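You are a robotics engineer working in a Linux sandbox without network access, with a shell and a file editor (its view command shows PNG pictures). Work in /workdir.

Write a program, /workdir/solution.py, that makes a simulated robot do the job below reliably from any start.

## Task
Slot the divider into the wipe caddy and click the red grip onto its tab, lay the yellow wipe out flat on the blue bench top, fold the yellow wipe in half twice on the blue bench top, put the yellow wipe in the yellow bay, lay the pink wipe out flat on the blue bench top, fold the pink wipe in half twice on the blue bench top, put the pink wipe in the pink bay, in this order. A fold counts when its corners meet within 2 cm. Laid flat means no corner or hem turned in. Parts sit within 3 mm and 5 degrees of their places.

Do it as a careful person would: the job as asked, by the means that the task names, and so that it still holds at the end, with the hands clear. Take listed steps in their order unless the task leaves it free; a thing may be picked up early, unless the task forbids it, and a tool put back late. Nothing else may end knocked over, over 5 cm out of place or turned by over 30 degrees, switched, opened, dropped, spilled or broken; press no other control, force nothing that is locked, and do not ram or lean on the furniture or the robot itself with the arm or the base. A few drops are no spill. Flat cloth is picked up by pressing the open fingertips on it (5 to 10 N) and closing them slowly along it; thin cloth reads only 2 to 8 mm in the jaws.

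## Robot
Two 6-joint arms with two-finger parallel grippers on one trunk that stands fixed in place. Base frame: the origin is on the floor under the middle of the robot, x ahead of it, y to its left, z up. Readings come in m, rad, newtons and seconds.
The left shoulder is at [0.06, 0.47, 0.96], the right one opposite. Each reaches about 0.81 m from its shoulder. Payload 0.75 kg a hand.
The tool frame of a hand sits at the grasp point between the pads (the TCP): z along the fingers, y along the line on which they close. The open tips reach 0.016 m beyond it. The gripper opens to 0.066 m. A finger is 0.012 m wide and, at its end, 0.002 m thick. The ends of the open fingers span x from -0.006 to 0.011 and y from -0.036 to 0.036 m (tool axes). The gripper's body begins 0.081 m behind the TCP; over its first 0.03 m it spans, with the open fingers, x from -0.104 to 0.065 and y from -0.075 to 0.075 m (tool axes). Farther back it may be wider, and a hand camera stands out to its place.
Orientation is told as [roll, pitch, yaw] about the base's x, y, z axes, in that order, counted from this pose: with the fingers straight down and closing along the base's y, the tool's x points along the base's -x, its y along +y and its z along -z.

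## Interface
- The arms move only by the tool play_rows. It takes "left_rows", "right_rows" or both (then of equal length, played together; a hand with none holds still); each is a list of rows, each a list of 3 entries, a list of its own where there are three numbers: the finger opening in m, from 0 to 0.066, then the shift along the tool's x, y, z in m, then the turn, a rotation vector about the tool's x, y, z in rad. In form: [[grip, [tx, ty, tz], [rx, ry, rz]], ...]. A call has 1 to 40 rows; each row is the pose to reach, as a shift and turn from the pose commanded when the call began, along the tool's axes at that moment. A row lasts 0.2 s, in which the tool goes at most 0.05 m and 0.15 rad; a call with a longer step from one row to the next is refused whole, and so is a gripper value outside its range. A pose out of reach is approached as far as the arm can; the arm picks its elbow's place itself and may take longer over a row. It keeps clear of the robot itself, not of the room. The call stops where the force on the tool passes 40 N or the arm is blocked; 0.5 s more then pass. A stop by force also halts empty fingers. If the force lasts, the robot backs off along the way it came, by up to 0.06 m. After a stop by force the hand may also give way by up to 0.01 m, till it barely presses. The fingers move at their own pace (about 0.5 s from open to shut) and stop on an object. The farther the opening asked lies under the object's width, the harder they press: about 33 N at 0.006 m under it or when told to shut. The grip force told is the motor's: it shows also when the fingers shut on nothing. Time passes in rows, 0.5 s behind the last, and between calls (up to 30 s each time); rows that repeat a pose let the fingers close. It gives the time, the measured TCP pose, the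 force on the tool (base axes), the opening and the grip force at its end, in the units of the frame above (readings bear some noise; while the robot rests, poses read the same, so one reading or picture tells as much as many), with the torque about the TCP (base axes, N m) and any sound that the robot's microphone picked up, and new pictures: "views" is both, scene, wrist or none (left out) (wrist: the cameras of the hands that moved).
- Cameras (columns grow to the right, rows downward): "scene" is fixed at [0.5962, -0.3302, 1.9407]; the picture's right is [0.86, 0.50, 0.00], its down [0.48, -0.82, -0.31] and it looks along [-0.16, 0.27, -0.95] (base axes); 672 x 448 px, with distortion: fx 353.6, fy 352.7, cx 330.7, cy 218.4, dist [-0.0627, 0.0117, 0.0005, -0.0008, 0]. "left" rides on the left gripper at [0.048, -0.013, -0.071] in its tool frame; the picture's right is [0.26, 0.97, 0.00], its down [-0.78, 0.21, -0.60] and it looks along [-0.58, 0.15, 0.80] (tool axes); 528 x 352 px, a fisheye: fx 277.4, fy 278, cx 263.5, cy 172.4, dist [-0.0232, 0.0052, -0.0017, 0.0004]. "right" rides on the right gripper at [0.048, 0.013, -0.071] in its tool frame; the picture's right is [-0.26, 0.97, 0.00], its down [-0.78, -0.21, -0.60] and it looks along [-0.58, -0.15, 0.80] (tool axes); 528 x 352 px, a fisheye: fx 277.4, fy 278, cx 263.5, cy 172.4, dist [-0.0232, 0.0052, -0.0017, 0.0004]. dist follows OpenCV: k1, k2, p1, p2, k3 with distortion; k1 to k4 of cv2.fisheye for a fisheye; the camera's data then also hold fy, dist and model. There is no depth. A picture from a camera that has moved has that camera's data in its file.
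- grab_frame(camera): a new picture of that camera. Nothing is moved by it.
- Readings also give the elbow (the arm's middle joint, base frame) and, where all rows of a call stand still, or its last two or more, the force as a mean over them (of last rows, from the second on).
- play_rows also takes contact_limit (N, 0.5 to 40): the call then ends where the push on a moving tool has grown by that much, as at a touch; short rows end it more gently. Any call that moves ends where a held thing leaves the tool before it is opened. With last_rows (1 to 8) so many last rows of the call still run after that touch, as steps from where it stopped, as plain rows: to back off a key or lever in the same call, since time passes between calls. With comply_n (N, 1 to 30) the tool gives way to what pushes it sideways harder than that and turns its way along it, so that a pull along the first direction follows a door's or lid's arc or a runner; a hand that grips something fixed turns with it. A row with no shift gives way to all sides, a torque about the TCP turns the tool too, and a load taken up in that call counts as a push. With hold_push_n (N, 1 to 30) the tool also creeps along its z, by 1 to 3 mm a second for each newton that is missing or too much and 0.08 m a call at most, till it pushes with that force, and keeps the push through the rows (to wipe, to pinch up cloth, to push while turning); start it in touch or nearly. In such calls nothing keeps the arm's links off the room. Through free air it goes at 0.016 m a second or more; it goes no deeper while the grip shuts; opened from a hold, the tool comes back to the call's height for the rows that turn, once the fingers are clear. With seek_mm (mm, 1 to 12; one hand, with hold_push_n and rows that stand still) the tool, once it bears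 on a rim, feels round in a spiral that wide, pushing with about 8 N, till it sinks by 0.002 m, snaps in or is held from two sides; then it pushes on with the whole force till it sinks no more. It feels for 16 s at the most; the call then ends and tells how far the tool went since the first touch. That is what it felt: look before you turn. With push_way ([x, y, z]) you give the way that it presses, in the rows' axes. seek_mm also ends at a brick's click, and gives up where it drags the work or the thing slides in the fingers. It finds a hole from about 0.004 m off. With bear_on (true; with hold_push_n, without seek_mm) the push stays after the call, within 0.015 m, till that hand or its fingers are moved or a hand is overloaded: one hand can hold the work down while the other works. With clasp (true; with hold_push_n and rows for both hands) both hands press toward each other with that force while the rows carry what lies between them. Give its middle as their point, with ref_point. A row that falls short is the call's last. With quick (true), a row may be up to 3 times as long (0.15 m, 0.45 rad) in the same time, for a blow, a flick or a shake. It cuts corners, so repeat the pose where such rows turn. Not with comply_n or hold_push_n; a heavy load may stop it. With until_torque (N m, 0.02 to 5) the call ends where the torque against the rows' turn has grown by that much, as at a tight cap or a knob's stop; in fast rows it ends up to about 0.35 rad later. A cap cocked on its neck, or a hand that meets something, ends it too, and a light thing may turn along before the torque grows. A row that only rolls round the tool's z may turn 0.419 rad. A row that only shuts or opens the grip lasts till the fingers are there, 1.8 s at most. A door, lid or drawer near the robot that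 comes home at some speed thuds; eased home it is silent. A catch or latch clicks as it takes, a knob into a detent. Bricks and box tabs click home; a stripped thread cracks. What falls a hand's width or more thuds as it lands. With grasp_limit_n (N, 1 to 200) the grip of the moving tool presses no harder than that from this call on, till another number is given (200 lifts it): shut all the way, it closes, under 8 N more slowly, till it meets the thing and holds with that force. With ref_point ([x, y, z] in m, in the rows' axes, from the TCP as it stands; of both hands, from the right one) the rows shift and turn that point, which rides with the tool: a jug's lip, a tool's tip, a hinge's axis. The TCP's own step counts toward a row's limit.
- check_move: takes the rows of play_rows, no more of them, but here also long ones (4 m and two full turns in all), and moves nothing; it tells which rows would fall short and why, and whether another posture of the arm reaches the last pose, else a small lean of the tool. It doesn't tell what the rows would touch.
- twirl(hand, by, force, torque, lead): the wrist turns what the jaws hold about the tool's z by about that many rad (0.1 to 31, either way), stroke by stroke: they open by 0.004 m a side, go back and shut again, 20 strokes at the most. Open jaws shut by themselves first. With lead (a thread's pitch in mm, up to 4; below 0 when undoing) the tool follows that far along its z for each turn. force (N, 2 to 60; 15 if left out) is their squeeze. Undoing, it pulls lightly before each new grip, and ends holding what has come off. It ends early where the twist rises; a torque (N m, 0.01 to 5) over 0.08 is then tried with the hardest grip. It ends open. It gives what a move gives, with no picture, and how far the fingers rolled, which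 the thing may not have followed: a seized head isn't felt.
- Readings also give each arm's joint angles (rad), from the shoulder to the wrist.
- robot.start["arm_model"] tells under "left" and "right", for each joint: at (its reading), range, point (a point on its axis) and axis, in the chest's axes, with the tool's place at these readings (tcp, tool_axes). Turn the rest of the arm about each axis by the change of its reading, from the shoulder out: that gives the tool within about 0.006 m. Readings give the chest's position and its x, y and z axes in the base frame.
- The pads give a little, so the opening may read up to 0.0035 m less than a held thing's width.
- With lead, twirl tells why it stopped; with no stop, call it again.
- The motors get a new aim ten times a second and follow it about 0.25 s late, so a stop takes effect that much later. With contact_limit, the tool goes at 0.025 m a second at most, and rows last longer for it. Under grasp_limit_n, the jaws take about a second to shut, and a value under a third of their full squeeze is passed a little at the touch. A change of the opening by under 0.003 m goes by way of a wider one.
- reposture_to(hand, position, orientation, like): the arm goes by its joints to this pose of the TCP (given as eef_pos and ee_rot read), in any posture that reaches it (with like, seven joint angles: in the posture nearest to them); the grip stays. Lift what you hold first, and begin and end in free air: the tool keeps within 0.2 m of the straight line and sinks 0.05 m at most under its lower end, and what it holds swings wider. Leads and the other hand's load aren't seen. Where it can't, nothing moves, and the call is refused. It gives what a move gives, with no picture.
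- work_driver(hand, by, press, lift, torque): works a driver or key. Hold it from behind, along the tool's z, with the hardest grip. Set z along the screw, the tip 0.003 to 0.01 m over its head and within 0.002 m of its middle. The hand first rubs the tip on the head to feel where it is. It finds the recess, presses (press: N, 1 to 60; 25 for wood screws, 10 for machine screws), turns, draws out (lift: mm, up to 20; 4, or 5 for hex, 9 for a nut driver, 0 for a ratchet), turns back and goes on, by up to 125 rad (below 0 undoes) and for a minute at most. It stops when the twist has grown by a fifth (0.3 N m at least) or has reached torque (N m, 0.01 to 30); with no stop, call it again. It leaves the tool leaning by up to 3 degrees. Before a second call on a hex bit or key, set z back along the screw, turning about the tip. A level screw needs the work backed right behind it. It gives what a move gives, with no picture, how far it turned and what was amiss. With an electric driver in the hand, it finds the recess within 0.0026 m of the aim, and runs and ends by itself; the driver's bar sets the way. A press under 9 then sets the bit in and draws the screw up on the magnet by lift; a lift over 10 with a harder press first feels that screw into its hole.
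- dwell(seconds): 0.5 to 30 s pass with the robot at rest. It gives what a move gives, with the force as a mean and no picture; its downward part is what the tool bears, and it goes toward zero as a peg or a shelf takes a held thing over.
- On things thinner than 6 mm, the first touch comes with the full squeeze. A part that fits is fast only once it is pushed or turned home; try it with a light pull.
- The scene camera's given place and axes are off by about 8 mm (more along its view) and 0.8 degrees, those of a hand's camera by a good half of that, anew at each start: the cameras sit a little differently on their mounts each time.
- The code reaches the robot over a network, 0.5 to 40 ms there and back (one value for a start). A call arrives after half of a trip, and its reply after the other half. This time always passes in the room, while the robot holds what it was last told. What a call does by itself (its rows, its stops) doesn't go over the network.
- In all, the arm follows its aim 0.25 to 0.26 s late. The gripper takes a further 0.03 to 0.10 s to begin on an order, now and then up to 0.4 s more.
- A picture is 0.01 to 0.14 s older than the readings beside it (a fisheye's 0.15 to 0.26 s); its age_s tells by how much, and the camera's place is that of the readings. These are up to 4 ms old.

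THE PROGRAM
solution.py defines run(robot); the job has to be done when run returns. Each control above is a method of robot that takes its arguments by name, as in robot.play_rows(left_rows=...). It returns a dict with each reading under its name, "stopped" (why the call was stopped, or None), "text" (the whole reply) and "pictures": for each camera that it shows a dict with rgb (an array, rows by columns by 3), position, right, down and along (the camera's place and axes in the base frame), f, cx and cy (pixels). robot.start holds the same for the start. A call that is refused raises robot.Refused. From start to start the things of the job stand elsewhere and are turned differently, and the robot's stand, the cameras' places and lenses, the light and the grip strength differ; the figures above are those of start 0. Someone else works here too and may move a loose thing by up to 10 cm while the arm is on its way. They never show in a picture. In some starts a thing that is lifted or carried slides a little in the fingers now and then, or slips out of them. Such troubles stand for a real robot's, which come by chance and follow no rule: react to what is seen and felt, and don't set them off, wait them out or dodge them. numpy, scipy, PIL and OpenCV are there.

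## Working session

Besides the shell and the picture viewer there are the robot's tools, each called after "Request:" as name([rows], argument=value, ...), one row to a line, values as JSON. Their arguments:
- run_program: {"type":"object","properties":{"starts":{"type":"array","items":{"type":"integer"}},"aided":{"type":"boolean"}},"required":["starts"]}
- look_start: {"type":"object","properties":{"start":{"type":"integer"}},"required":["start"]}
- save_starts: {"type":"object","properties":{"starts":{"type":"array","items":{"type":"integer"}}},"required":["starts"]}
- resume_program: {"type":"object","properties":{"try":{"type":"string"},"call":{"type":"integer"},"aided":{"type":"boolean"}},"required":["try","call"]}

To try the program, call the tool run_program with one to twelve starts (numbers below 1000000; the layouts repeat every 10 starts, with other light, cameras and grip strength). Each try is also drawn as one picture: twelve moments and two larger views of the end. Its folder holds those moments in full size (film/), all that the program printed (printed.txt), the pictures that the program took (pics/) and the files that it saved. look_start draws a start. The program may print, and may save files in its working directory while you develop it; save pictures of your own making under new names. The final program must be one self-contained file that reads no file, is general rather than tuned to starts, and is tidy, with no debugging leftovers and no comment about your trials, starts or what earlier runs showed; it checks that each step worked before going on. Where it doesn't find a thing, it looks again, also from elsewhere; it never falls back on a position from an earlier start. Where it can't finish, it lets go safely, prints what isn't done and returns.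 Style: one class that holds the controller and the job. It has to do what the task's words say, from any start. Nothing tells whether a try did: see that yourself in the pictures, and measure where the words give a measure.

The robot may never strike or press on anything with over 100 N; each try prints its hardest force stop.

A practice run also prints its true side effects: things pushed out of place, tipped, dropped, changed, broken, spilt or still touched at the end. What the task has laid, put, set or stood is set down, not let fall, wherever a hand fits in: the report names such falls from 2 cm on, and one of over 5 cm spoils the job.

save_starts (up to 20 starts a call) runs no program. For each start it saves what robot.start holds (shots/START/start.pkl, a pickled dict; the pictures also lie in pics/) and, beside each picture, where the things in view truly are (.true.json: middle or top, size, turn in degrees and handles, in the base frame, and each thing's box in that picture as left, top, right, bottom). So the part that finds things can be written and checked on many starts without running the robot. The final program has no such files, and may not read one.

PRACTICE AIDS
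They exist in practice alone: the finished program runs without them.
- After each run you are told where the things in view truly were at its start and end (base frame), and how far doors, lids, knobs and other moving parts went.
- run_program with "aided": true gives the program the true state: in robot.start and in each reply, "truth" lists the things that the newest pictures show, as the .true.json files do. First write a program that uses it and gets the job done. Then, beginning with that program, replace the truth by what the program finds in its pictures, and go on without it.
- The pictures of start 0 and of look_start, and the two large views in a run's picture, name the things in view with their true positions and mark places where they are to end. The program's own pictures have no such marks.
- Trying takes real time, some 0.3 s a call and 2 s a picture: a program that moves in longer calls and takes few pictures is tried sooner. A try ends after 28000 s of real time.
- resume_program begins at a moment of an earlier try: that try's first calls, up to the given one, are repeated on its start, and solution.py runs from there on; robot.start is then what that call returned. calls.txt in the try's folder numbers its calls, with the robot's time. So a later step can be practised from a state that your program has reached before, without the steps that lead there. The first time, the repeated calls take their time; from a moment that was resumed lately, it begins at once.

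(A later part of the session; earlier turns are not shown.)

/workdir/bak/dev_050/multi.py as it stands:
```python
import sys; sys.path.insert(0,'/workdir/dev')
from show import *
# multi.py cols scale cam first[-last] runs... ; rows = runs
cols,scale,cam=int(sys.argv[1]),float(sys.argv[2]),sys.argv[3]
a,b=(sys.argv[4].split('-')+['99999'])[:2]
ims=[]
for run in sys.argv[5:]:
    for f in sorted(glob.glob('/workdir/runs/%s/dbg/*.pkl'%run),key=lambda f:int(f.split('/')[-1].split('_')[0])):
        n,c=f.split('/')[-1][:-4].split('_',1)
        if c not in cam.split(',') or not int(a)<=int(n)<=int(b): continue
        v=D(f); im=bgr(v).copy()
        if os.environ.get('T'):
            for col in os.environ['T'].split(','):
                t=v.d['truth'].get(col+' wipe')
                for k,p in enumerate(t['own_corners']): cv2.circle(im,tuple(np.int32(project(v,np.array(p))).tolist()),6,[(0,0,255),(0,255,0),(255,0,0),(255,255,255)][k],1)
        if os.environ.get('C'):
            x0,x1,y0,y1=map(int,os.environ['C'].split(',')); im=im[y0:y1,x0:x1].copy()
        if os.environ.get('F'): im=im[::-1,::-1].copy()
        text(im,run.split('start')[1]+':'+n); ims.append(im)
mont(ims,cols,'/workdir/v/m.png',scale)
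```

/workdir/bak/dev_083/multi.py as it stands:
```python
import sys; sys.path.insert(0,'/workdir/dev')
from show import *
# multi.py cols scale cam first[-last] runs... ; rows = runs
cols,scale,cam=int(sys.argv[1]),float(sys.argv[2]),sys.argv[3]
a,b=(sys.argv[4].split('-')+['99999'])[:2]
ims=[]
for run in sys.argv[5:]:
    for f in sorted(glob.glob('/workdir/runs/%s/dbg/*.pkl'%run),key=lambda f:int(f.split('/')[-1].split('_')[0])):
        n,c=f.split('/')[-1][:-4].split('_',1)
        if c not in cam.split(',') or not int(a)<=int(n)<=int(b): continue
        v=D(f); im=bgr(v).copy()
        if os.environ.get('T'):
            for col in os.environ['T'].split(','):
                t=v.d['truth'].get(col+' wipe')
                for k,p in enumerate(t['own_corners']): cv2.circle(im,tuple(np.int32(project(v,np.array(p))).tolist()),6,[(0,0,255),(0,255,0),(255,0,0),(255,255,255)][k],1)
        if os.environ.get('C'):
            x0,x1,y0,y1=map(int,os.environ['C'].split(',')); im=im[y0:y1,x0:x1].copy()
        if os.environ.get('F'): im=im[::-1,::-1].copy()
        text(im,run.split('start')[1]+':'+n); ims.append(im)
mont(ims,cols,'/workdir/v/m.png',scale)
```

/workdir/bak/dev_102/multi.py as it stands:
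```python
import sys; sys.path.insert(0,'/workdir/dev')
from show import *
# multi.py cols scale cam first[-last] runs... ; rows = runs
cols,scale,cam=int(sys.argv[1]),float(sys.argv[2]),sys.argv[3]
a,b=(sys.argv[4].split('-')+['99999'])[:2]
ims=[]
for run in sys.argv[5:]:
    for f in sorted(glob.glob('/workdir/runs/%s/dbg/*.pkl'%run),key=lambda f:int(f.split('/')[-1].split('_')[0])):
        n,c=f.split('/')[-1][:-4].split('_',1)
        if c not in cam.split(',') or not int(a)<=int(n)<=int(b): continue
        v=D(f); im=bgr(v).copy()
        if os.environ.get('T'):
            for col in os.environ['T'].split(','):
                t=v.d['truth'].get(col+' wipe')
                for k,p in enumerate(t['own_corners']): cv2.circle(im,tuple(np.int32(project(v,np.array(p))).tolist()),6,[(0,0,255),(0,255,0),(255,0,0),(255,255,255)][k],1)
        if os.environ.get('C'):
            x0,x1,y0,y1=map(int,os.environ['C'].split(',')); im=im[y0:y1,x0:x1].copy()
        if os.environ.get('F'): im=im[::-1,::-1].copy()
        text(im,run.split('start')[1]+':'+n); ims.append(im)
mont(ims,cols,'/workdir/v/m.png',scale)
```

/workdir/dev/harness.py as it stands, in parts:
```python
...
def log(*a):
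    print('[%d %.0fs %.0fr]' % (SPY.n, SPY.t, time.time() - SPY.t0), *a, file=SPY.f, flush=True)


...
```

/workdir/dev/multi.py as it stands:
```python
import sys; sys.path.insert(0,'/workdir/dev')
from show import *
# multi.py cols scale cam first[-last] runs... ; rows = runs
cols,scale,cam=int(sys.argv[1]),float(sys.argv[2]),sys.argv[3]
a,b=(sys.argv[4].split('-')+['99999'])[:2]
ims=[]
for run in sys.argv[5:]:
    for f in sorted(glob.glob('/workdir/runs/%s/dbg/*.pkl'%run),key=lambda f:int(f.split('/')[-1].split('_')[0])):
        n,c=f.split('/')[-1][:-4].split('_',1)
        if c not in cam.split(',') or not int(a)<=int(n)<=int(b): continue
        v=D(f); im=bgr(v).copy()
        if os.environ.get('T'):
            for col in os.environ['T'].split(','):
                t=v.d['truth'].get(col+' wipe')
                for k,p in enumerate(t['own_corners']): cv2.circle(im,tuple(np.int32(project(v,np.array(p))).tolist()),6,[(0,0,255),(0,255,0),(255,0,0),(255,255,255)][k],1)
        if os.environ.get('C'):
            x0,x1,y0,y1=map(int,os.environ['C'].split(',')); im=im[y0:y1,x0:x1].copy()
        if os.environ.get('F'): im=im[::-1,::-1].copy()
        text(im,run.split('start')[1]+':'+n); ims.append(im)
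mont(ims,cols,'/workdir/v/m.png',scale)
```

```bash
cd /workdir; cat > sm.sh <<'EOF'
#!/bin/bash
for r in "$@"; do echo "== $r"; sed 's/np.int64//g; s/np.float64//g; s/array//g; s/  */ /g' /workdir/runs/$r/log.txt | grep "${G:-STATE\|QUAD\|SMOOTH\|RELAY\|SCRATCH\|TROUBLE\|NOT DONE\|fold\|stow\|home\|Error}" | grep -v "STEP.*lay_out" | sed 's/^\[\([0-9]*\) \([0-9]*s\) [0-9]*r\]/[\1 \2]/; s/, /,/g' | awk '/QUAD/{sub(/^\[[0-9]* [0-9]*s\] QUAD/,""); gsub(/\047/,""); printf " |%s", $0; next} {printf "\n%s", $0}' | sed 's/STATE //; s/ xy [0-9][0-9][0-9] 3d [0-9]*//' | cut -c1-${W:-260}; echo; done
EOF
chmod +x sm.sh; ./sm.sh 103_start0 103_start5 103_start7 103_start9
```

```text
== 103_start0

[45 91s] home 0.017727788450624726
[72 146s] home 0.0010910486574310374
[95 186s] home 0.0008671067862374704
[115 222s] yellow [[321,519,1],[327,427,5],[435,346,13],[249,429,37]] open 0.29 top 77 sides [121,92,135,205] | None
[115 222s] SCRATCH
[199 401s] yellow [[280,-78,21],[271,186,1],[563,148,1],[470,-131,6]] open 0.79 top 29 sides [198,265,294,294] | ([[297,-77],[469,-132],[561,145],[268,190]],sides,[180,292,296,268],gaps,[15,5,9,17],bends,[2,2,4,13])
[204 408s] TROUBLE the wipe's corner is out of reach
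[211 422s] yellow [[280,-78,21],[271,186,1],[563,148,1],[470,-131,6]] open 0.79 top 29 sides [198,265,294,294] | ([[297,-77],[469,-132],[561,145],[269,190]],sides,[180,291,296,269],gaps,[16,5,9,17],bends,[2,3,5,13])
[216 429s] TROUBLE the wipe's corner is out of reach
[223 442s] yellow [[280,-78,21],[271,186,1],[563,148,1],[470,-131,6]] open 0.79 top 29 sides [198,265,294,294] | ([[297,-77],[469,-132],[561,145],[269,190]],sides,[181,291,296,269],gaps,[16,5,9,17],bends,[2,2,5,13])
[223 442s] SCRATCH
[287 565s] yellow [[583,-75,2],[571,214,2],[280,198,6],[288,-96,4]] open 0.99 top 7 sides [296,289,291,294] | ([[290,-96],[578,-78],[567,209],[280,194]],sides,[289,287,287,289],gaps,[2,5,4,6],bends,[2,2,3,2])
[287 565s] SMOOTH
[309 600s] yellow [[579,-46,1],[568,239,2],[275,237,7],[307,-49,4]] open 0.92 top 15 sides [272,285,293,288] | ([[309,-40],[567,-35],[561,234],[268,238]],sides,[259,269,293,281],gaps,[2,5,5,11],bends,[16,2,3,3])
[324 621s] RELAY
[331 639s] yellow [[276,-90,5],[280,185,13],[569,192,1],[557,-100,1]] open 0.94 top 14 sides [281,275,289,292] | ([[282,-96],[550,-96],[569,187],[278,188]],sides,[268,284,292,284],gaps,[3,1,8,7],bends,[2,2,2,3])
[347 660s] RELAY
[354 679s] yellow [[578,-80,2],[543,192,1],[276,196,14],[294,-87,14]] open 1.0 top 14 sides [284,274,267,284] | ([[285,-95],[571,-89],[563,201],[274,193]],sides,[286,290,289,288],gaps,[9,7,18,1],bends,[2,2,2,3])
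[354 679s] SMOOTH
[376 714s] yellow [[585,-41,3],[553,224,1],[287,241,7],[311,-45,12]] open 0.93 top 15 sides [274,267,267,287] | ([[309,-41],[575,-43],[574,232],[280,238]],sides,[266,276,294,281],gaps,[1,2,16,9],bends,[9,4,3,3])
[376 714s] SCRATCH
[439 836s] yellow [[282,-86,11],[296,169,10],[557,202,11],[548,-85,1]] open 0.94 top 15 sides [266,255,263,287] | ([[288,-93],[550,-90],[558,198],[265,191]],sides,[262,288,293,285],gaps,[3,7,9,22],bends,[2,5,6,4])
[455 857s] RELAY
[462 876s] yellow [[544,-115,1],[532,146,3],[272,192,7],[271,-88,12]] open 0.98 top 12 sides [275,261,264,280] | ([[260,-99],[537,-124],[562,166],[271,189]],sides,[278,291,292,288],gaps,[12,6,22,6],bends,[1,4,3,2])
[462 876s] SMOOTH
[484 912s] yellow [[579,-95,1],[546,155,4],[299,200,3],[308,-77,15]] open 0.88 top 15 sides [272,252,251,277] | ([[306,-75],[564,-113],[573,177],[300,185]],sides,[261,290,273,260],gaps,[1,11,23,2],bends,[4,8,6,7])
[500 935s] RELAY
[507 954s] yellow [[283,-88,6],[545,-58,2],[579,202,5],[292,191,17]] open 0.98 top 17 sides [279,264,262,287] | ([[278,-90],[568,-90],[574,198],[290,198]],sides,[290,288,285,289],gaps,[9,21,5,9],bends,[2,2,2,2])
[507 954s] SMOOTH
[529 990s] yellow [[293,-61,1],[556,-30,3],[583,230,5],[295,222,17]] open 0.98 top 17 sides [283,265,261,288] | ([[296,-57],[581,-64],[580,224],[290,227]],sides,[285,288,290,284],gaps,[1,22,4,8],bends,[3,5,3,2])
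[544 1010s] RELAY
[551 1029s] yellow [[559,-118,4],[310,-63,4],[282,187,10],[569,172,1]] open 0.97 top 17 sides [290,255,252,288] | ([[268,-106],[553,-119],[567,168],[282,181]],sides,[286,288,286,288],gaps,[31,3,6,3],bends,[17,2,3,16])
[566 1050s] RELAY
[573 1068s] yellow [[289,-90,3],[548,-45,1],[575,207,4],[293,185,10]] open 0.99 top 11 sides [275,263,253,283] | ([[289,-95],[572,-87],[573,201],[283,193]],sides,[284,288,290,289],gaps,[9,27,5,11],bends,[15,11,2,2])
[573 1068s] NOT DONE folding and stowing the yellow wipe cap

== 103_start5

[45 87s] home -0.00029947829126786285
[68 128s] home 0.0013220341016874082
[73 135s] yellow [[371,518,6],[389,420,5],[492,326,18],[316,428,12]] open 0.2 top 51 sides [106,100,140,204] | ([[371,323],[478,295],[372,548],[337,414]],sides,[110,274,138,97],gaps,[9,5,39,11],bends,[2,19,14,1])
[73 135s] SCRATCH
[138 257s] yellow [[291,-74,15],[303,191,9],[587,194,6],[569,-97,2]] open 0.98 top 15 sides [279,265,284,292] | ([[283,-90],[570,-95],[585,191],[293,197]],sides,[287,287,291,288],gaps,[15,3,4,9],bends,[3,1,2,2])
[138 257s] SMOOTH
[160 293s] yellow [[296,-46,7],[313,229,9],[595,214,5],[578,-73,2]] open 0.94 top 9 sides [283,276,282,288] | ([[303,-40],[575,-74],[590,211],[300,234]],sides,[275,285,291,274],gaps,[7,2,2,11],bends,[6,3,3,5])
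[174 314s] RELAY
[181 332s] yellow [[556,-107,1],[579,182,1],[292,193,13],[292,-73,11]] open 0.96 top 15 sides [266,290,287,266] | ([[276,-90],[550,-105],[581,179],[287,198]],sides,[274,286,294,288],gaps,[17,0,6,9],bends,[2,2,3,10])
[196 354s] RELAY
[203 373s] yellow [[289,-87,7],[278,191,12],[554,223,1],[565,-52,3]] open 0.97 top 13 sides [278,278,278,275] | ([[287,-90],[575,-65],[553,225],[268,197]],sides,[289,291,287,288],gaps,[5,12,8,10],bends,[4,3,2,2])
[203 373s] SMOOTH
[225 409s] yellow [[296,-47,5],[279,227,10],[556,244,1],[558,-28,2]] open 0.91 top 11 sides [263,275,278,272] | ([[301,-39],[569,-38],[555,246],[265,230]],sides,[268,284,290,271],gaps,[5,10,8,12],bends,[7,1,3,3])
[240 430s] RELAY
[247 449s] yellow [[576,-86,1],[567,202,1],[287,197,8],[298,-75,8]] open 0.96 top 12 sides [278,288,280,272] | ([[284,-95],[572,-84],[569,202],[284,189]],sides,[288,286,286,284],gaps,[14,1,8,2],bends,[3,2,2,4])
[247 449s] SMOOTH
[269 484s] yellow [[618,-61,1],[574,224,1],[307,218,4],[336,-58,16]] open 0.9 top 16 sides [282,288,267,278] | ([[339,-58],[612,-71],[576,217],[302,207]],sides,[273,290,275,268],gaps,[3,9,3,3],bends,[5,4,7,4])
[269 484s] SCRATCH
[328 603s] yellow [[348,-73,32],[391,-75,1],[518,115,1],[295,193,10]] open 0.52 top 33 sides [272,53,229,236] | None
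[328 603s] SCRATCH
[421 776s] yellow [[396,-30,13],[324,-16,5],[432,100,11],[313,208,26]] open 0.35 top 39 sides [252,74,159,161] | None
[421 776s] SCRATCH
[499 953s] yellow [[571,-97,1],[568,183,1],[282,189,4],[289,-93,16]] open 0.98 top 16 sides [282,280,286,282] | ([[282,-105],[566,-97],[571,186],[282,186]],sides,[284,283,289,291],gaps,[7,1,10,4],bends,[2,2,2,3])
[499 953s] SMOOTH
[521 989s] yellow [[610,-84,1],[575,196,1],[300,200,4],[325,-77,11]] open 0.91 top 11 sides [285,282,275,278] | ([[332,-73],[603,-93],[577,198],[302,189]],sides,[272,293,275,264],gaps,[7,8,7,2],bends,[3,4,4,6])
[535 1010s] RELAY
[542 1029s] yellow [[284,-79,14],[297,185,9],[577,197,9],[560,-94,1]] open 0.96 top 15 sides [277,264,280,292] | ([[286,-94],[556,-91],[578,192],[285,192]],sides,[270,284,294,287],gaps,[7,1,5,11],bends,[3,2,2,2])
[558 1051s] RELAY
[565 1070s] yellow [[582,-81,1],[573,203,1],[284,206,7],[299,-78,15]] open 0.98 top 15 sides [283,284,289,285] | ([[293,-88],[579,-88],[574,203],[283,201]],sides,[287,291,292,290],gaps,[5,7,6,4],bends,[2,2,2,1])
[565 1070s] NOT DONE folding and stowing the yellow wipe cap

== 103_start7

[45 88s] home 0.0005426824304943789
[75 135s] home -5.8416301086383626e-05
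[93 161s] yellow [[316,518,5],[330,421,5],[439,320,34],[283,446,5]] open 0.21 top 78 sides [79,98,151,203] | None
[93 161s] SCRATCH
[138 262s] TROUBLE the fingers have met something
[146 286s] yellow [[495,-1,1],[414,-48,25],[336,-21,27],[548,38,23]] open 0.24 top 55 sides [69,97,83,220] | None
[146 286s] SCRATCH
[245 506s] yellow [[287,200,4],[571,202,2],[582,-86,1],[289,-90,8]] open 0.98 top 13 sides [290,284,288,293] | ([[289,-96],[579,-84],[574,205],[283,194]],sides,[290,289,292,290],gaps,[6,4,11,3],bends,[3,3,3,2])
[245 506s] SMOOTH
[267 542s] yellow [[305,198,1],[586,210,2],[626,-70,1],[335,-70,4]] open 0.9 top 13 sides [270,281,283,291] | ([[342,-68],[616,-81],[586,214],[314,192]],sides,[275,297,273,261],gaps,[4,9,9,1],bends,[3,5,3,12])
[283 566s] RELAY
[290 584s] yellow [[583,191,1],[564,-93,4],[279,-93,14],[298,195,1]] open 0.98 top 14 sides [285,285,285,289] | ([[272,-93],[564,-98],[576,191],[291,196]],sides,[292,289,285,290],gaps,[8,8,6,6],bends,[5,3,4,3])
[290 584s] SMOOTH
[312 620s] yellow [[594,194,1],[593,-92,3],[314,-80,1],[320,203,1]] open 0.92 top 13 sides [274,286,279,283] | ([[317,-69],[593,-103],[589,187],[311,201]],sides,[278,290,279,270],gaps,[4,12,2,5],bends,[7,2,6,4])
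[328 642s] RELAY
[335 661s] yellow [[286,190,8],[273,-82,14],[549,-121,1],[568,164,9]] open 0.96 top 17 sides [283,272,279,286] | ([[264,-102],[542,-118],[571,168],[282,188]],sides,[278,287,290,290],gaps,[18,1,7,4],bends,[4,2,3,3])
[335 661s] SMOOTH
[357 697s] yellow [[315,201,3],[303,-65,14],[584,-121,1],[586,165,9]] open 0.9 top 14 sides [273,266,287,286] | ([[305,-68],[576,-129],[584,166],[319,192]],sides,[278,294,266,261],gaps,[1,8,3,6],bends,[2,5,5,12])
[357 697s] SCRATCH
[418 819s] yellow [[579,203,1],[541,-73,1],[287,-85,21],[295,186,10]] open 0.9 top 24 sides [285,279,255,271] | ([[282,-76],[549,-91],[576,201],[285,194]],sides,[267,294,292,269],gaps,[4,14,8,15],bends,[4,3,2,3])
[434 841s] RELAY
[441 860s] yellow [[287,192,4],[293,-78,13],[570,-113,1],[570,172,7]] open 0.98 top 13 sides [284,270,279,285] | ([[278,-101],[567,-113],[572,179],[283,190]],sides,[290,292,289,291],gaps,[17,4,13,5],bends,[2,3,3,2])
[441 860s] SMOOTH
[463 896s] yellow [[301,236,4],[304,-40,17],[577,-75,2],[581,202,6]] open 0.93 top 17 sides [282,276,276,277] | ([[298,-48],[568,-70],[584,208],[291,231]],sides,[271,279,294,279],gaps,[7,4,14,8],bends,[6,4,5,3])
[479 919s] RELAY
[486 938s] yellow [[573,202,3],[289,194,16],[280,-85,15],[553,-82,6]] open 0.96 top 16 sides [285,284,279,273] | ([[277,-83],[559,-90],[571,203],[278,196]],sides,[281,293,292,279],gaps,[4,15,7,5],bends,[4,2,3,2])
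[486 938s] SMOOTH
[508 974s] yellow [[583,206,4],[306,193,16],[319,-81,2],[593,-74,3]] open 0.91 top 16 sides [280,278,275,274] | ([[326,-75],[602,-90],[577,204],[297,191]],sides,[276,295,281,268],gaps,[6,23,5,1],bends,[8,9,4,6])
[508 974s] SCRATCH
[573 1098s] yellow [[284,198,6],[577,200,2],[577,-93,1],[293,-86,8]] open 0.98 top 11 sides [284,293,293,284] | ([[284,-95],[572,-89],[572,195],[284,196]],sides,[288,284,288,291],gaps,[16,2,3,4],bends,[3,2,2,4])
[573 1098s] NOT DONE folding and stowing the yellow wipe cap

== 103_start9

[45 88s] home -5.5193211580206736e-05
[75 139s] home -0.0005283629820521663
[106 188s] yellow [[318,520,5],[332,418,5],[422,281,1],[254,417,2]] open 0.29 top 54 sides [121,103,164,216] | None
[106 188s] SCRATCH
[171 313s] yellow [[572,216,6],[290,199,13],[287,-81,6],[564,-74,2]] open 0.96 top 16 sides [290,283,280,277] | ([[286,-76],[567,-74],[576,213],[288,205]],sides,[281,288,288,281],gaps,[7,5,5,12],bends,[2,2,2,4])
[171 313s] SMOOTH
[193 348s] yellow [[580,225,6],[302,221,10],[308,-56,1],[596,-63,2]] open 0.93 top 12 sides [288,278,277,288] | ([[320,-53],[596,-69],[581,219],[300,219]],sides,[277,289,281,273],gaps,[5,6,1,7],bends,[2,3,3,5])
[208 369s] RELAY
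[215 388s] yellow [[287,193,7],[572,146,4],[519,-140,1],[259,-74,17]] open 0.94 top 25 sides [269,289,291,269] | ([[261,-93],[516,-139],[578,144],[283,190]],sides,[259,290,299,284],gaps,[12,1,9,7],bends,[2,2,2,4])
[224 406s] yellow [[291,218,7],[576,160,3],[521,-121,1],[253,-53,12]] open 0.96 top 12 sides [274,291,286,277] | ([[249,-71],[516,-116],[580,159],[292,216]],sides,[271,282,293,290],gaps,[13,3,10,5],bends,[3,3,4,2])
[224 406s] SCRATCH
[289 527s] yellow [[553,216,1],[290,177,18],[272,-94,8],[295,171,14]] open 0.52 top 24 sides [262,266,272,266] | None
[289 527s] SCRATCH
[362 661s] yellow [[281,-90,5],[564,-78,11],[572,207,4],[288,182,1]] open 0.96 top 12 sides [272,283,285,285] | ([[285,-93],[568,-84],[573,203],[286,189]],sides,[283,287,287,282],gaps,[7,9,5,7],bends,[1,2,2,3])
[362 661s] SMOOTH
[384 697s] yellow [[319,-75,1],[600,-66,11],[584,218,4],[306,201,1]] open 0.92 top 11 sides [276,281,285,279] | ([[329,-69],[605,-77],[583,212],[302,201]],sides,[276,290,282,272],gaps,[6,13,0,8],bends,[5,2,4,3])
[399 718s] RELAY
[406 736s] yellow [[578,-97,4],[286,-99,1],[285,187,10],[566,186,10]] open 0.97 top 10 sides [283,292,286,281] | ([[290,-104],[576,-93],[575,190],[287,184]],sides,[287,283,288,288],gaps,[4,0,9,2],bends,[3,2,2,2])
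[406 736s] SMOOTH
[428 772s] yellow [[624,-79,4],[333,-74,2],[308,195,5],[583,201,10]] open 0.9 top 12 sides [283,291,270,275] | ([[346,-72],[621,-90],[589,203],[318,189]],sides,[276,295,271,262],gaps,[3,11,5,3],bends,[5,4,3,7])
[444 794s] RELAY
[451 812s] yellow [[286,-96,8],[528,-26,2],[572,202,1],[290,185,1]] open 0.93 top 12 sides [281,252,232,283] | ([[288,-105],[572,-79],[577,198],[288,185]],sides,[285,277,289,290],gaps,[11,34,8,5],bends,[21,17,3,2])
[451 812s] SCRATCH
[518 939s] yellow [[570,213,1],[560,-78,1],[297,-87,1],[290,190,10]] open 0.93 top 14 sides [281,291,263,277] | ([[297,-80],[562,-76],[573,207],[281,200]],sides,[265,283,292,280],gaps,[5,5,6,13],bends,[3,2,2,6])
[534 960s] RELAY
[541 979s] yellow [[282,193,3],[263,-90,5],[532,-131,15],[572,155,1]] open 0.97 top 15 sides [292,284,272,289] | ([[261,-95],[542,-133],[573,157],[284,192]],sides,[283,292,291,288],gaps,[9,10,7,6],bends,[2,5,2,2])
[541 979s] SMOOTH
[563 1015s] yellow [[306,236,2],[282,-51,2],[532,-101,15],[584,173,1]] open 0.89 top 16 sides [285,288,255,279] | ([[286,-41],[543,-94],[586,175],[300,232]],sides,[263,272,292,273],gaps,[2,3,5,10],bends,[9,4,3,3])
[580 1037s] RELAY
[587 1055s] yellow [[570,215,1],[566,-74,8],[276,-80,5],[292,197,10]] open 0.97 top 10 sides [279,289,290,278] | ([[283,-80],[567,-73],[576,211],[288,205]],sides,[284,285,288,284],gaps,[1,2,8,8],bends,[2,2,2,3])
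[587 1055s] NOT DONE folding and stowing the yellow wipe cap
[646 1140s] NOT DONE putting the trays back the black tray is not back in its place
```

```bash
cd /workdir; G='stroke\|SMOOTH' W=220 ./sm.sh 103_start0 103_start7 | head -30; F=1 T=yellow python3 dev/multi.py 4 0.8 right,left,scene 287-309 103_start0; ls runs/103_start0/dbg | awk -F_ '$1>=287 && $1<=310'
```

```text
== 103_start0

[287 565s] SMOOTH
[291 574s] stroke left room 0.056 [-1.4 -0.7 -1.3]
[292 576s] stroke right room 0.033 [-2.3 0.7 0.7]
[296 580s] stroked {'left': ([-5.3,-8.9,-1.4],(1,[22,28,2])),'right': ([3.6,2.1,1.3],(3,[-10,-15,1]))}
[301 587s] stroke left room 0.039 [1.2 0.8 0.2]
[302 590s] stroke right room 0.028 [2. 0.8 1.2]
[306 593s] stroked {'left': ([2.1,-1.2,0.1],(2,[-12,51,9])),'right': ([-1.9,3.1,-0.3],(0,[2,22,1]))}
[354 679s] SMOOTH
[358 688s] stroke left room 0.063 [-2.5 -0.5 -1.1]
[359 690s] stroke right room 0.033 [-0.1 0. 0.8]
[363 694s] stroked {'left': ([-3.9,-10.0,-1.3],(1,[3,13,1])),'right': ([2.5,-0.2,1.3],(3,[-6,-7,10]))}
[368 702s] stroke left room 0.040 [-2.4 1. 0. ]
[369 704s] stroke right room 0.025 [-0.7 -2.4 -0.3]
[373 708s] stroked {'left': ([1.5,1.1,-0.1],(2,[5,56,7])),'right': ([-15.5,19.5,-0.7],(0,[14,37,3]))}
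[462 876s] SMOOTH
[466 885s] stroke left room 0.092 [-3. -1.6 -1.1]
[467 887s] stroke right room 0.030 [-1.6 2. 0.9]
[471 891s] stroked {'left': ([-6.8,-9.7,-1.2],(1,[-1,-1,7])),'right': ([6.1,2.6,1.6],(3,[-1,-1,13]))}
[476 899s] stroke left room 0.044 [ 0.1 -0.5 0.2]
[477 902s] stroke right room 0.005 [ 0.4 -1.3 0.5]
[481 905s] stroked {'left': ([1.8,-0.3,0.1],(2,[15,49,4])),'right': ([-8.0,16.2,0.3],(0,[41,31,2]))}
[507 954s] SMOOTH
[511 963s] stroke left room 0.066 [-2.3 -0.9 -1.2]
[512 966s] stroke right room 0.036 [-2.5 1.5 0.9]
[516 969s] stroked {'left': ([-7.4,-13.1,-1.4],(2,[29,26,1])),'right': ([3.8,1.0,1.4],(0,[-8,-17,1]))}
[521 977s] stroke left room 0.034 [-0.8 1.8 0. ]
[522 980s] stroke right room 0.024 [ 0.2 -1.3 0.8]
[526 983s] stroked {'left': ([-0.8,1.8,0.0],(3,[-4,32,18])),'right': ([-4.0,5.3,-0.5],(1,[-12,49,3]))}
287_scene.pkl
295_left.pkl
296_right.pkl
305_left.pkl
306_right.pkl
309_scene.pkl
```

View /workdir/v/m.png

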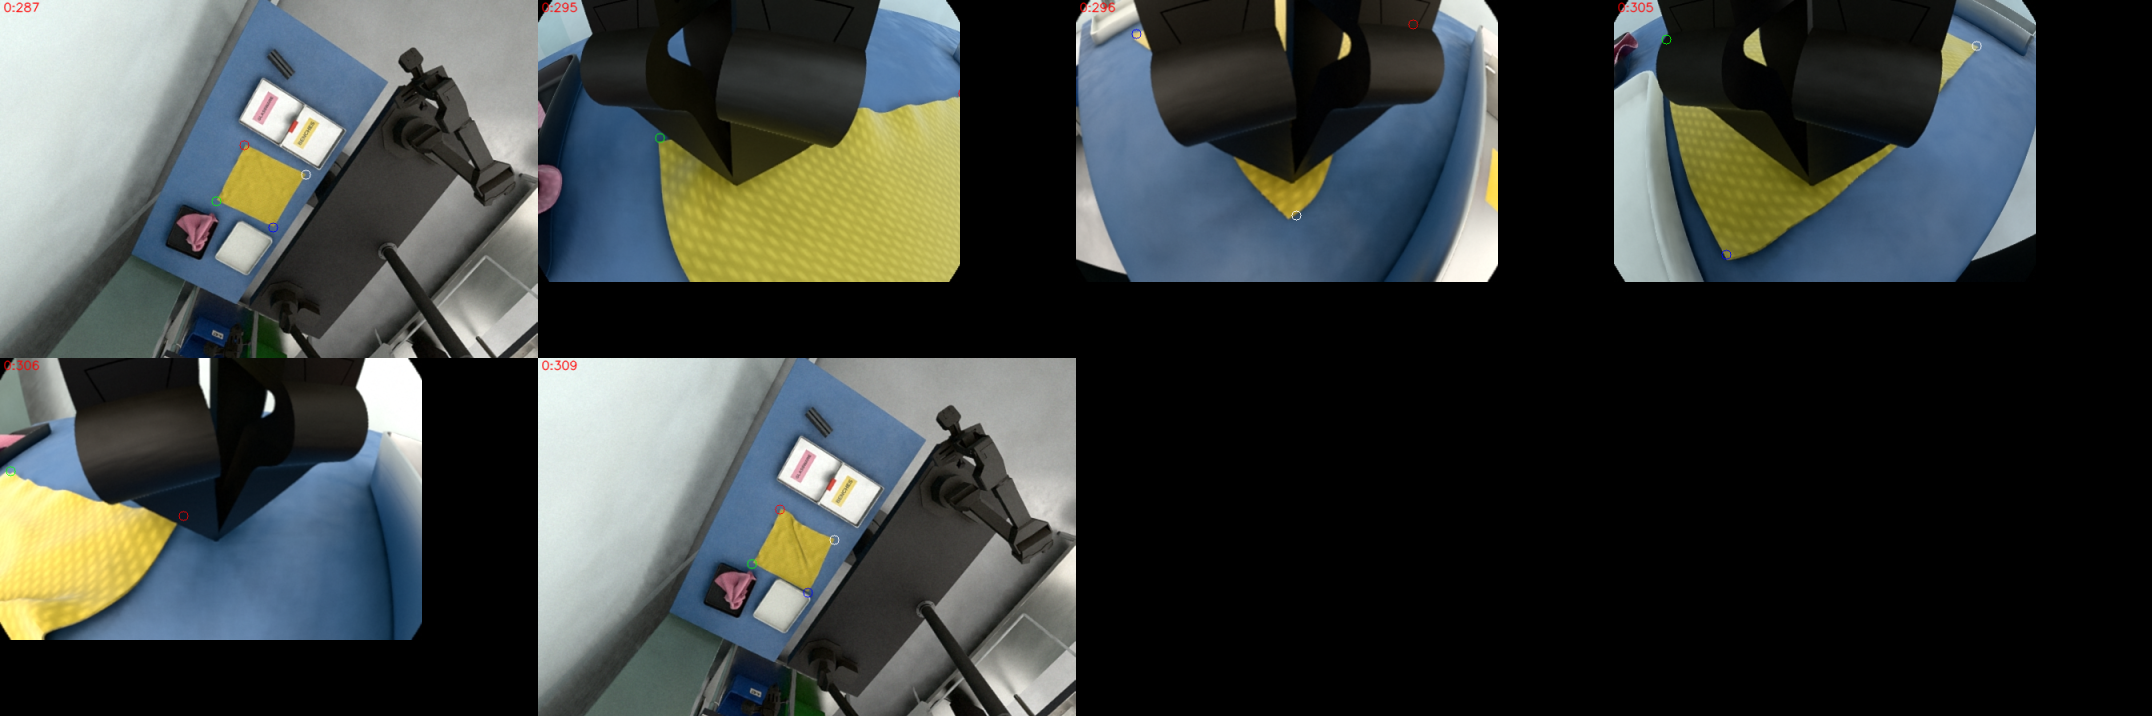

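```bash
cd /workdir; V='CHECK\|QUAD\|fit_caddy\|down {' W=230 ./lg.sh 103_start9 | sed -n '/^\[7[5-9] /,/^\[106 /p; /^\[587 /,$p' | head -60
```

```text
[75 139s 203r] home -0.0005283629820521663
[79 145s 210r] trays {'white': ([ 0.3561, 0.4733, -1.2915]), 'black': ([ 0.646 , 0.04 , -0.2793])} {'white wash tray': ([0.353, 0.472, 0.752], -75.0), 'black wash tray': ([0.643, 0.042, 0.752], 163.0)}
[80 145s 213r] tray black [ 0.646 0.04 -0.2793] [0.566 0.12 1.5705] left 0.5
[85 156s 223r] rim 0.0035 [-0.4 -0.7 -2.2]
[87 161s 232r] rim 0.0035 [-1.5 -0.1 -2. ]
[92 169s 244r] trays {'white': ([ 0.356 , 0.4733, -1.2915]), 'black': ([0.5651, 0.1188, 1.5359])} {'white wash tray': ([0.353, 0.472, 0.752], -75.0), 'black wash tray': ([0.564, 0.12, 0.752], -91.0)}
[93 169s 245r] tray black [0.5651 0.1188 1.5359] [0.7151 0.1188 1.5705] left 0.25
[98 178s 256r] rim 0.0035 [-2.2 -1. 0.6]
[100 181s 260r] rim 0.0035 [-1.1 -2.9 0.5]
[105 188s 272r] trays {'white': ([ 0.356 , 0.4733, -1.2915]), 'black': ([0.7137, 0.1118, 1.5708])} {'white wash tray': ([0.353, 0.472, 0.752], -75.0), 'black wash tray': ([0.712, 0.115, 0.752], -91.0)}
[106 188s 274r] STATE yellow [[318, 520, 5], [332, 418, 5], [422, 281, 1], [254, 417, 2]] open 0.29 top 54 sides [121, 103, 164, 216] xy 261 3d 261
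[587 1055s 3127r] STATE yellow [[570, 215, 1], [566, -74, 8], [276, -80, 5], [292, 197, 10]] open 0.97 top 10 sides [279, 289, 290, 278] xy 416 3d 417
[587 1055s 3127r] STEP yellow lay_out
[587 1055s 3127r] NOT DONE folding and stowing the yellow wipe cap
[594 1061s 3137r] trays {'white': ([ 0.3574, 0.4708, -1.2915]), 'black': ([0.7118, 0.1118, 1.5708])} {'white wash tray': ([0.353, 0.472, 0.752], -75.0), 'black wash tray': ([0.712, 0.115, 0.752], -91.0)}
[595 1061s 3138r] tray black [0.7118 0.1118 1.5708] [0.6789 0.0759 1.5708] left 0.25
[600 1071s 3149r] rim 0.0035 [-1.9 -2. -3. ]
[602 1074s 3156r] rim 0.0035 [ 3.7 6.8 -2.8]
[607 1081s 3168r] trays {'white': ([ 0.3575, 0.4708, -1.2915]), 'black': ([0.6884, 0.0827, 1.6057])} {'white wash tray': ([0.353, 0.472, 0.752], -75.0), 'black wash tray': ([0.686, 0.084, 0.752], -88.0)}
[608 1081s 3170r] tray black [0.6884 0.0827 1.6057] [0.6778 0.072 1.6057] left 0.25
[613 1090s 3181r] rim 0.0035 [-2.6 -0.6 -5.1]
[615 1094s 3189r] rim 0.0035 [ 1.3 5.6 -4.8]
[620 1100s 3199r] trays {'white': ([ 0.3574, 0.4708, -1.2915]), 'black': ([0.6835, 0.0758, 1.6057])} {'white wash tray': ([0.353, 0.472, 0.752], -75.0), 'black wash tray': ([0.68, 0.079, 0.752], -87.0)}
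[621 1100s 3201r] tray black [0.6835 0.0758 1.6057] [0.6741 0.0668 1.6057] left 0.25
[626 1110s 3213r] rim 0.0035 [-2.6 0. -3.5]
[628 1113s 3218r] rim 0.0035 [ 4.7 8.5 -3.5]
[633 1120s 3230r] trays {'white': ([ 0.3575, 0.4708, -1.2915]), 'black': ([0.6818, 0.0731, 1.6406])} {'white wash tray': ([0.353, 0.472, 0.752], -75.0), 'black wash tray': ([0.679, 0.076, 0.752], -87.0)}
[634 1120s 3231r] tray black [0.6818 0.0731 1.6406] [0.6728 0.0648 1.6406] left 0.25
[639 1130s 3244r] rim 0.0035 [-2.6 -1.5 -6.1]
[641 1133s 3253r] rim 0.0035 [ 2.2 6.5 -6.2]
[646 1140s 3265r] trays {'white': ([ 0.3575, 0.4709, -1.2915]), 'black': ([0.6791, 0.0693, 1.6755])} {'white wash tray': ([0.353, 0.472, 0.752], -75.0), 'black wash tray': ([0.678, 0.07, 0.752], -85.0)}
[646 1140s 3265r] NOT DONE putting the trays back the black tray is not back in its place
```

```bash
cd /workdir; f(){ V='CHECK\|QUAD\|fit_caddy\|STEP\|edges' W=190 ./lg.sh $1 | awk -F'[[ ]' -v a=$2 -v b=$3 '$2>=a && $2<=b'; }; f 103_start5 269 499; echo; f 103_start7 93 245
```

```text
[269 484s 1166r] STATE yellow [[618, -61, 1], [574, 224, 1], [307, 218, 4], [336, -58, 16]] open 0.9 top 16 sides [282, 288, 267, 278] xy 418 3d 418
[269 484s 1166r] SCRATCH
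[270 484s 1167r] grab left [324. 192. 742.] 0.0 0.0 (2, [-17, 26, 4])
[274 493s 1179r] down {'left': ([-0.3, 1.2, -0.6], (0.0))}
[277 498s 1195r] pinched [0.0026]
[281 514s 1255r] length 0.362 [[-38, -18, -353], [25, 14, -227], [-6, 29, 2], [35, -8, -228]]
[287 530s 1311r] catch right scene->wrist [-3. 2.] out -2.65 truth (0, [82, -26, 8])
[288 532s 1317r] down {'right': ([0.7, -0.8, 1.0], (0.06))}
[291 536s 1336r] pinched [0.0022]
[297 544s 1370r] span 0.330 reached 0.3168 [0.0026, 0.0022] yaws [0.0, -0.0] [[-40, -161, -57], [0, -35, -128], [-26, 172, -6], [-8, 22, -185]]
[299 547s 1383r] lay from 0.38 [[-18, -150, -68], [10, -37, -134], [-19, 158, -22], [15, 22, -185]]
[307 567s 1467r] catch left scene->wrist [1. 4.] out 0.20 truth (3, [2, 2, 1])
[308 569s 1475r] down {'left': ([-2.3, 2.0, 0.3], (0.06))}
[311 573s 1494r] pinched [0.002]
[321 584s 1563r] span 0.306 reached 0.2868 [0.002, 0.002] yaws [-2.36, 2.36] [[12, -134, 6], [-44, -116, -121], [-12, 78, -237], [-3, 143, -1]]
[323 588s 1581r] lay from 0.35 [[36, -132, 0], [-26, -118, -136], [-3, 87, -245], [-1, 136, -3]]
[328 603s 1621r] STATE yellow [[348, -73, 32], [391, -75, 1], [518, 115, 1], [295, 193, 10]] open 0.52 top 33 sides [272, 53, 229, 236] xy 285 3d 285
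[328 603s 1621r] SCRATCH
[329 603s 1622r] grab left [310. 176. 742.] 0.0 0.0 (3, [-15, 17, 10])
[333 612s 1635r] down {'left': ([-0.6, 1.0, -0.7], (0.0))}
[336 617s 1658r] pinched [0.0022]
[340 634s 1720r] length 0.365 [[71, -11, -223], [-43, -41, -339], [-34, 12, -239], [-20, 10, 5]]
[346 650s 1781r] catch right scene->wrist [-1. 2.] out -2.80 truth (1, [79, -44, 1])
[347 651s 1788r] down {'right': ([-1.5, 2.7, 3.1], (0.29))}
[350 655s 1805r] pinched [0.0077]
[355 662s 1838r] span 0.321 reached 0.3059 [0.0022, 0.002] yaws [0.0, 0.0] [[66, -71, -74], [-47, -156, -82], [-3, 37, -213], [-22, 142, -2]]
[357 666s 1853r] lay from 0.38 [[77, -53, -88], [-2, -148, -97], [15, 42, -227], [-19, 131, -11]]
[365 685s 1935r] catch left scene->wrist [7. 0.] out 0.42 truth (2, [1, 3, 1])
[366 687s 1942r] down {'left': ([-2.0, 2.4, 0.3], (0.06))}
[369 691s 1961r] pinched [0.0009]
[371 693s 1970r] catch left scene->wrist [ 5. -2.] out 0.42 truth (2, [1, 2, 4])
[372 695s 1977r] down {'left': ([-0.6, 2.2, 0.9], (0.01))}
[375 699s 1998r] pinched [0.0062]
[386 711s 2074r] span 0.318 reached 0.3039 [0.002, 0.002] yaws [-2.36, 2.36] [[13, -147, -72], [21, -91, -48], [-7, 147, 0], [-35, 22, -231]]
[388 714s 2098r] lay from 0.38 [[15, -160, -86], [17, -102, -69], [-4, 139, -5], [4, 32, -247]]
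[396 734s 2211r] catch left scene->wrist [ 4. -3.] out 0.03 truth (3, [-2, 3, 1])
[397 736s 2222r] down {'left': ([1.1, 1.3, 1.9], (0.21))}
[400 740s 2245r] pinched [0.0022]
[413 752s 2317r] span 0.342 reached 0.3264 [0.0022, 0.002] yaws [-2.35, -3.11] [[36, -80, -91], [3, -100, -51], [-47, 38, -154], [2, 168, 1]]
[415 756s 2334r] lay from 0.35 [[57, -81, -93], [16, -97, -45], [-26, 44, -175], [1, 161, 0]]
[421 776s 2400r] STATE yellow [[396, -30, 13], [324, -16, 5], [432, 100, 11], [313, 208, 26]] open 0.35 top 39 sides [252, 74, 159, 161] xy 252 3d 252
[421 776s 2400r] SCRATCH
[422 776s 2401r] grab left [312. 192. 742.] 0.0 0.0 (3, [1, 16, 26])
[426 785s 2418r] down {'left': ([0.7, 0.4, -1.1], (0.0))}
[429 795s 2467r] pinched [0.002]
[433 813s 2543r] length 0.266 [[79, -3, -198], [35, -36, -214], [-17, 95, -171], [-5, 11, 30]]
[439 828s 2596r] grab left [318. -4. 742.] 0.0 0.0 (1, [26, 9, 25])
[443 838s 2613r] down {'left': ([-2.4, 0.1, -1.8], (0.0))}
[446 847s 2645r] pinched [0.0024]
[450 865s 2702r] length 0.292 [[-26, -5, -181], [-12, 20, 12], [-26, 26, -245], [15, 69, -309]]
[456 879s 2756r] catch right scene->wrist [22. 7.] out -0.89 truth (3, [-30, -10, 22])
[457 881s 2762r] down {'right': ([0.7, 2.6, 5.4], (0.46))}
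[460 886s 2776r] pinched [0.0081]
[472 898s 2822r] span 0.332 reached 0.3179 [0.0022, 0.0081] yaws [0.0, -0.0] [[-27, 28, -116], [-23, 165, 10], [23, 13, -187], [-27, -167, 9]]
[474 901s 2836r] lay from 0.38 [[-7, 23, -139], [-25, 156, -5], [46, 5, -201], [-26, -161, -15]]
[482 920s 2894r] catch left scene->wrist [5. 3.] out 0.11 truth (2, [1, 2, 11])
[483 922s 2899r] down {'left': ([-1.8, 1.2, 0.2], (0.06))}
[486 926s 2913r] pinched [0.002]
[492 934s 2940r] span 0.258 reached 0.2459 [0.0024, 0.0077] yaws [-2.36, 2.36] [[18, -145, -281], [-16, 117, -270], [4, 132, 11], [21, -132, 0]]
[494 938s 2951r] lay from 0.35 [[48, -152, -274], [-15, 111, -268], [-2, 130, 8], [15, -135, 9]]
[499 953s 2986r] STATE yellow [[571, -97, 1], [568, 183, 1], [282, 189, 4], [289, -93, 16]] open 0.98 top 16 sides [282, 280, 286, 282] xy 407 3d 407
[499 953s 2986r] SMOOTH

[93 161s 260r] STATE yellow [[316, 518, 5], [330, 421, 5], [439, 320, 34], [283, 446, 5]] open 0.21 top 78 sides [79, 98, 151, 203] xy 233 3d 235
[93 161s 260r] SCRATCH
[94 161s 261r] grab left [324. 520. 742.] 0.0 0.0 (0, [-8, -2, 5])
[98 169s 273r] down {'left': ([0.8, -0.4, 2.0], (0.0))}
[101 179s 319r] pinched [0.0015]
[105 200s 372r] length 0.328 [[1, 8, -2], [-14, -9, -257], [-51, 85, -334], [-25, 14, -230]]
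[111 214s 414r] catch right scene->wrist [ 1. -8.] out -1.72 truth (2, [-15, 42, 1])
[112 216s 422r] down {'right': ([-0.5, -1.0, 1.8], (0.06))}
[115 220s 439r] pinched [0.0024]
[128 234s 480r] span 0.380 reached 0.3642 [0.0017, 0.0024] yaws [-0.0, 0.0] [[-7, 183, -6], [-70, -26, -144], [-24, -178, -31], [-47, -4, -102]]
[130 237s 490r] lay from 0.38 [[-2, 170, -11], [-47, -36, -175], [0, -171, -40], [-27, -10, -135]]
[136 257s 539r] REFUSED reposture_to it found no way there; nothing moved
[137 257s 540r] catch left scene->wrist [ -0. -28.] out -2.33 truth (3, [74, 30, 1])
[138 262s 555r] TEXT ['left hand out of reach, approached as far as the arm can: row 23 (row 23: joint 6 at its end (1 is at the shoulder); short by 0.002 m and 0.087 rad)']
[138 262s 555r] down {'left': ([2.3, 5.0, 25.3], (0.25))}
[138 262s 555r] TROUBLE the fingers have met something
[140 264s 559r] TEXT ['left hand out of reach, approached as far as the arm can: row 4 (row 4: joint 6 at its end (1 is at the shoulder); short by 0.009 m and 0.052 rad)']
[146 286s 609r] STATE yellow [[495, -1, 1], [414, -48, 25], [336, -21, 27], [548, 38, 23]] open 0.24 top 55 sides [69, 97, 83, 220] xy 220 3d 220
[146 286s 609r] SCRATCH
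[147 286s 610r] grab left [324. -22. 742.] 0.0 0.0 (2, [12, 1, 27])
[151 295s 626r] down {'left': ([-1.2, 1.6, -1.0], (0.0))}
[154 300s 648r] pinched [0.0032]
[158 318s 722r] length 0.227 [[11, -50, -216], [-41, -15, -110], [9, -1, 23], [60, -35, -203]]
[164 333s 775r] grab left [384. -8. 742.] 0.0 0.0 (0, [-14, -10, 16])
[168 342s 787r] down {'left': ([-2.4, -0.1, -1.2], (0.0))}
[171 353s 827r] pinched [0.0043]
[175 370s 888r] length 0.252 [[14, -2, 19], [10, 31, -245], [18, 62, -261], [13, 3, -12]]
[181 384s 925r] grab left [426. 64. 742.] 0.0 0.0 (1, [9, -4, 6])
[185 393s 943r] down {'left': ([-2.4, -0.6, -0.9], (0.0))}
[188 398s 962r] pinched [0.0034]
[192 415s 1017r] length 0.332 [[20, 19, -244], [2, 7, -4], [63, 23, -207], [-53, 32, -342]]
[198 430s 1071r] catch right scene->wrist [ 7. -3.] out -0.94 truth (3, [2, 0, 3])
[199 432s 1075r] down {'right': ([-0.8, -1.9, 1.9], (0.06))}
[202 436s 1090r] pinched [0.0019]
[215 449s 1136r] span 0.384 reached 0.3722 [0.0034, 0.0015] yaws [0.0, 0.0] [[11, 13, -186], [-3, 187, -6], [17, 13, -136], [0, -185, 9]]
[217 452s 1151r] lay from 0.38 [[16, -1, -202], [2, 174, -9], [25, 12, -150], [-4, -183, 5]]
[225 471s 1217r] catch left scene->wrist [5. 2.] out 0.21 truth (0, [5, 1, 1])
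[226 473s 1224r] down {'left': ([-2.0, 2.1, -0.9], (0.06))}
[229 477s 1241r] pinched [0.0019]
[238 488s 1283r] span 0.294 reached 0.2774 [0.0024, 0.0015] yaws [-2.36, 2.36] [[4, 145, 10], [-8, 125, -272], [27, -144, -271], [-7, -136, 6]]
[240 491s 1294r] lay from 0.35 [[0, 143, 9], [-13, 121, -270], [26, -152, -268], [-8, -137, 1]]
[245 506s 1330r] STATE yellow [[287, 200, 4], [571, 202, 2], [582, -86, 1], [289, -90, 8]] open 0.98 top 13 sides [290, 284, 288, 293] xy 411 3d 411
[245 506s 1330r] SMOOTH
```

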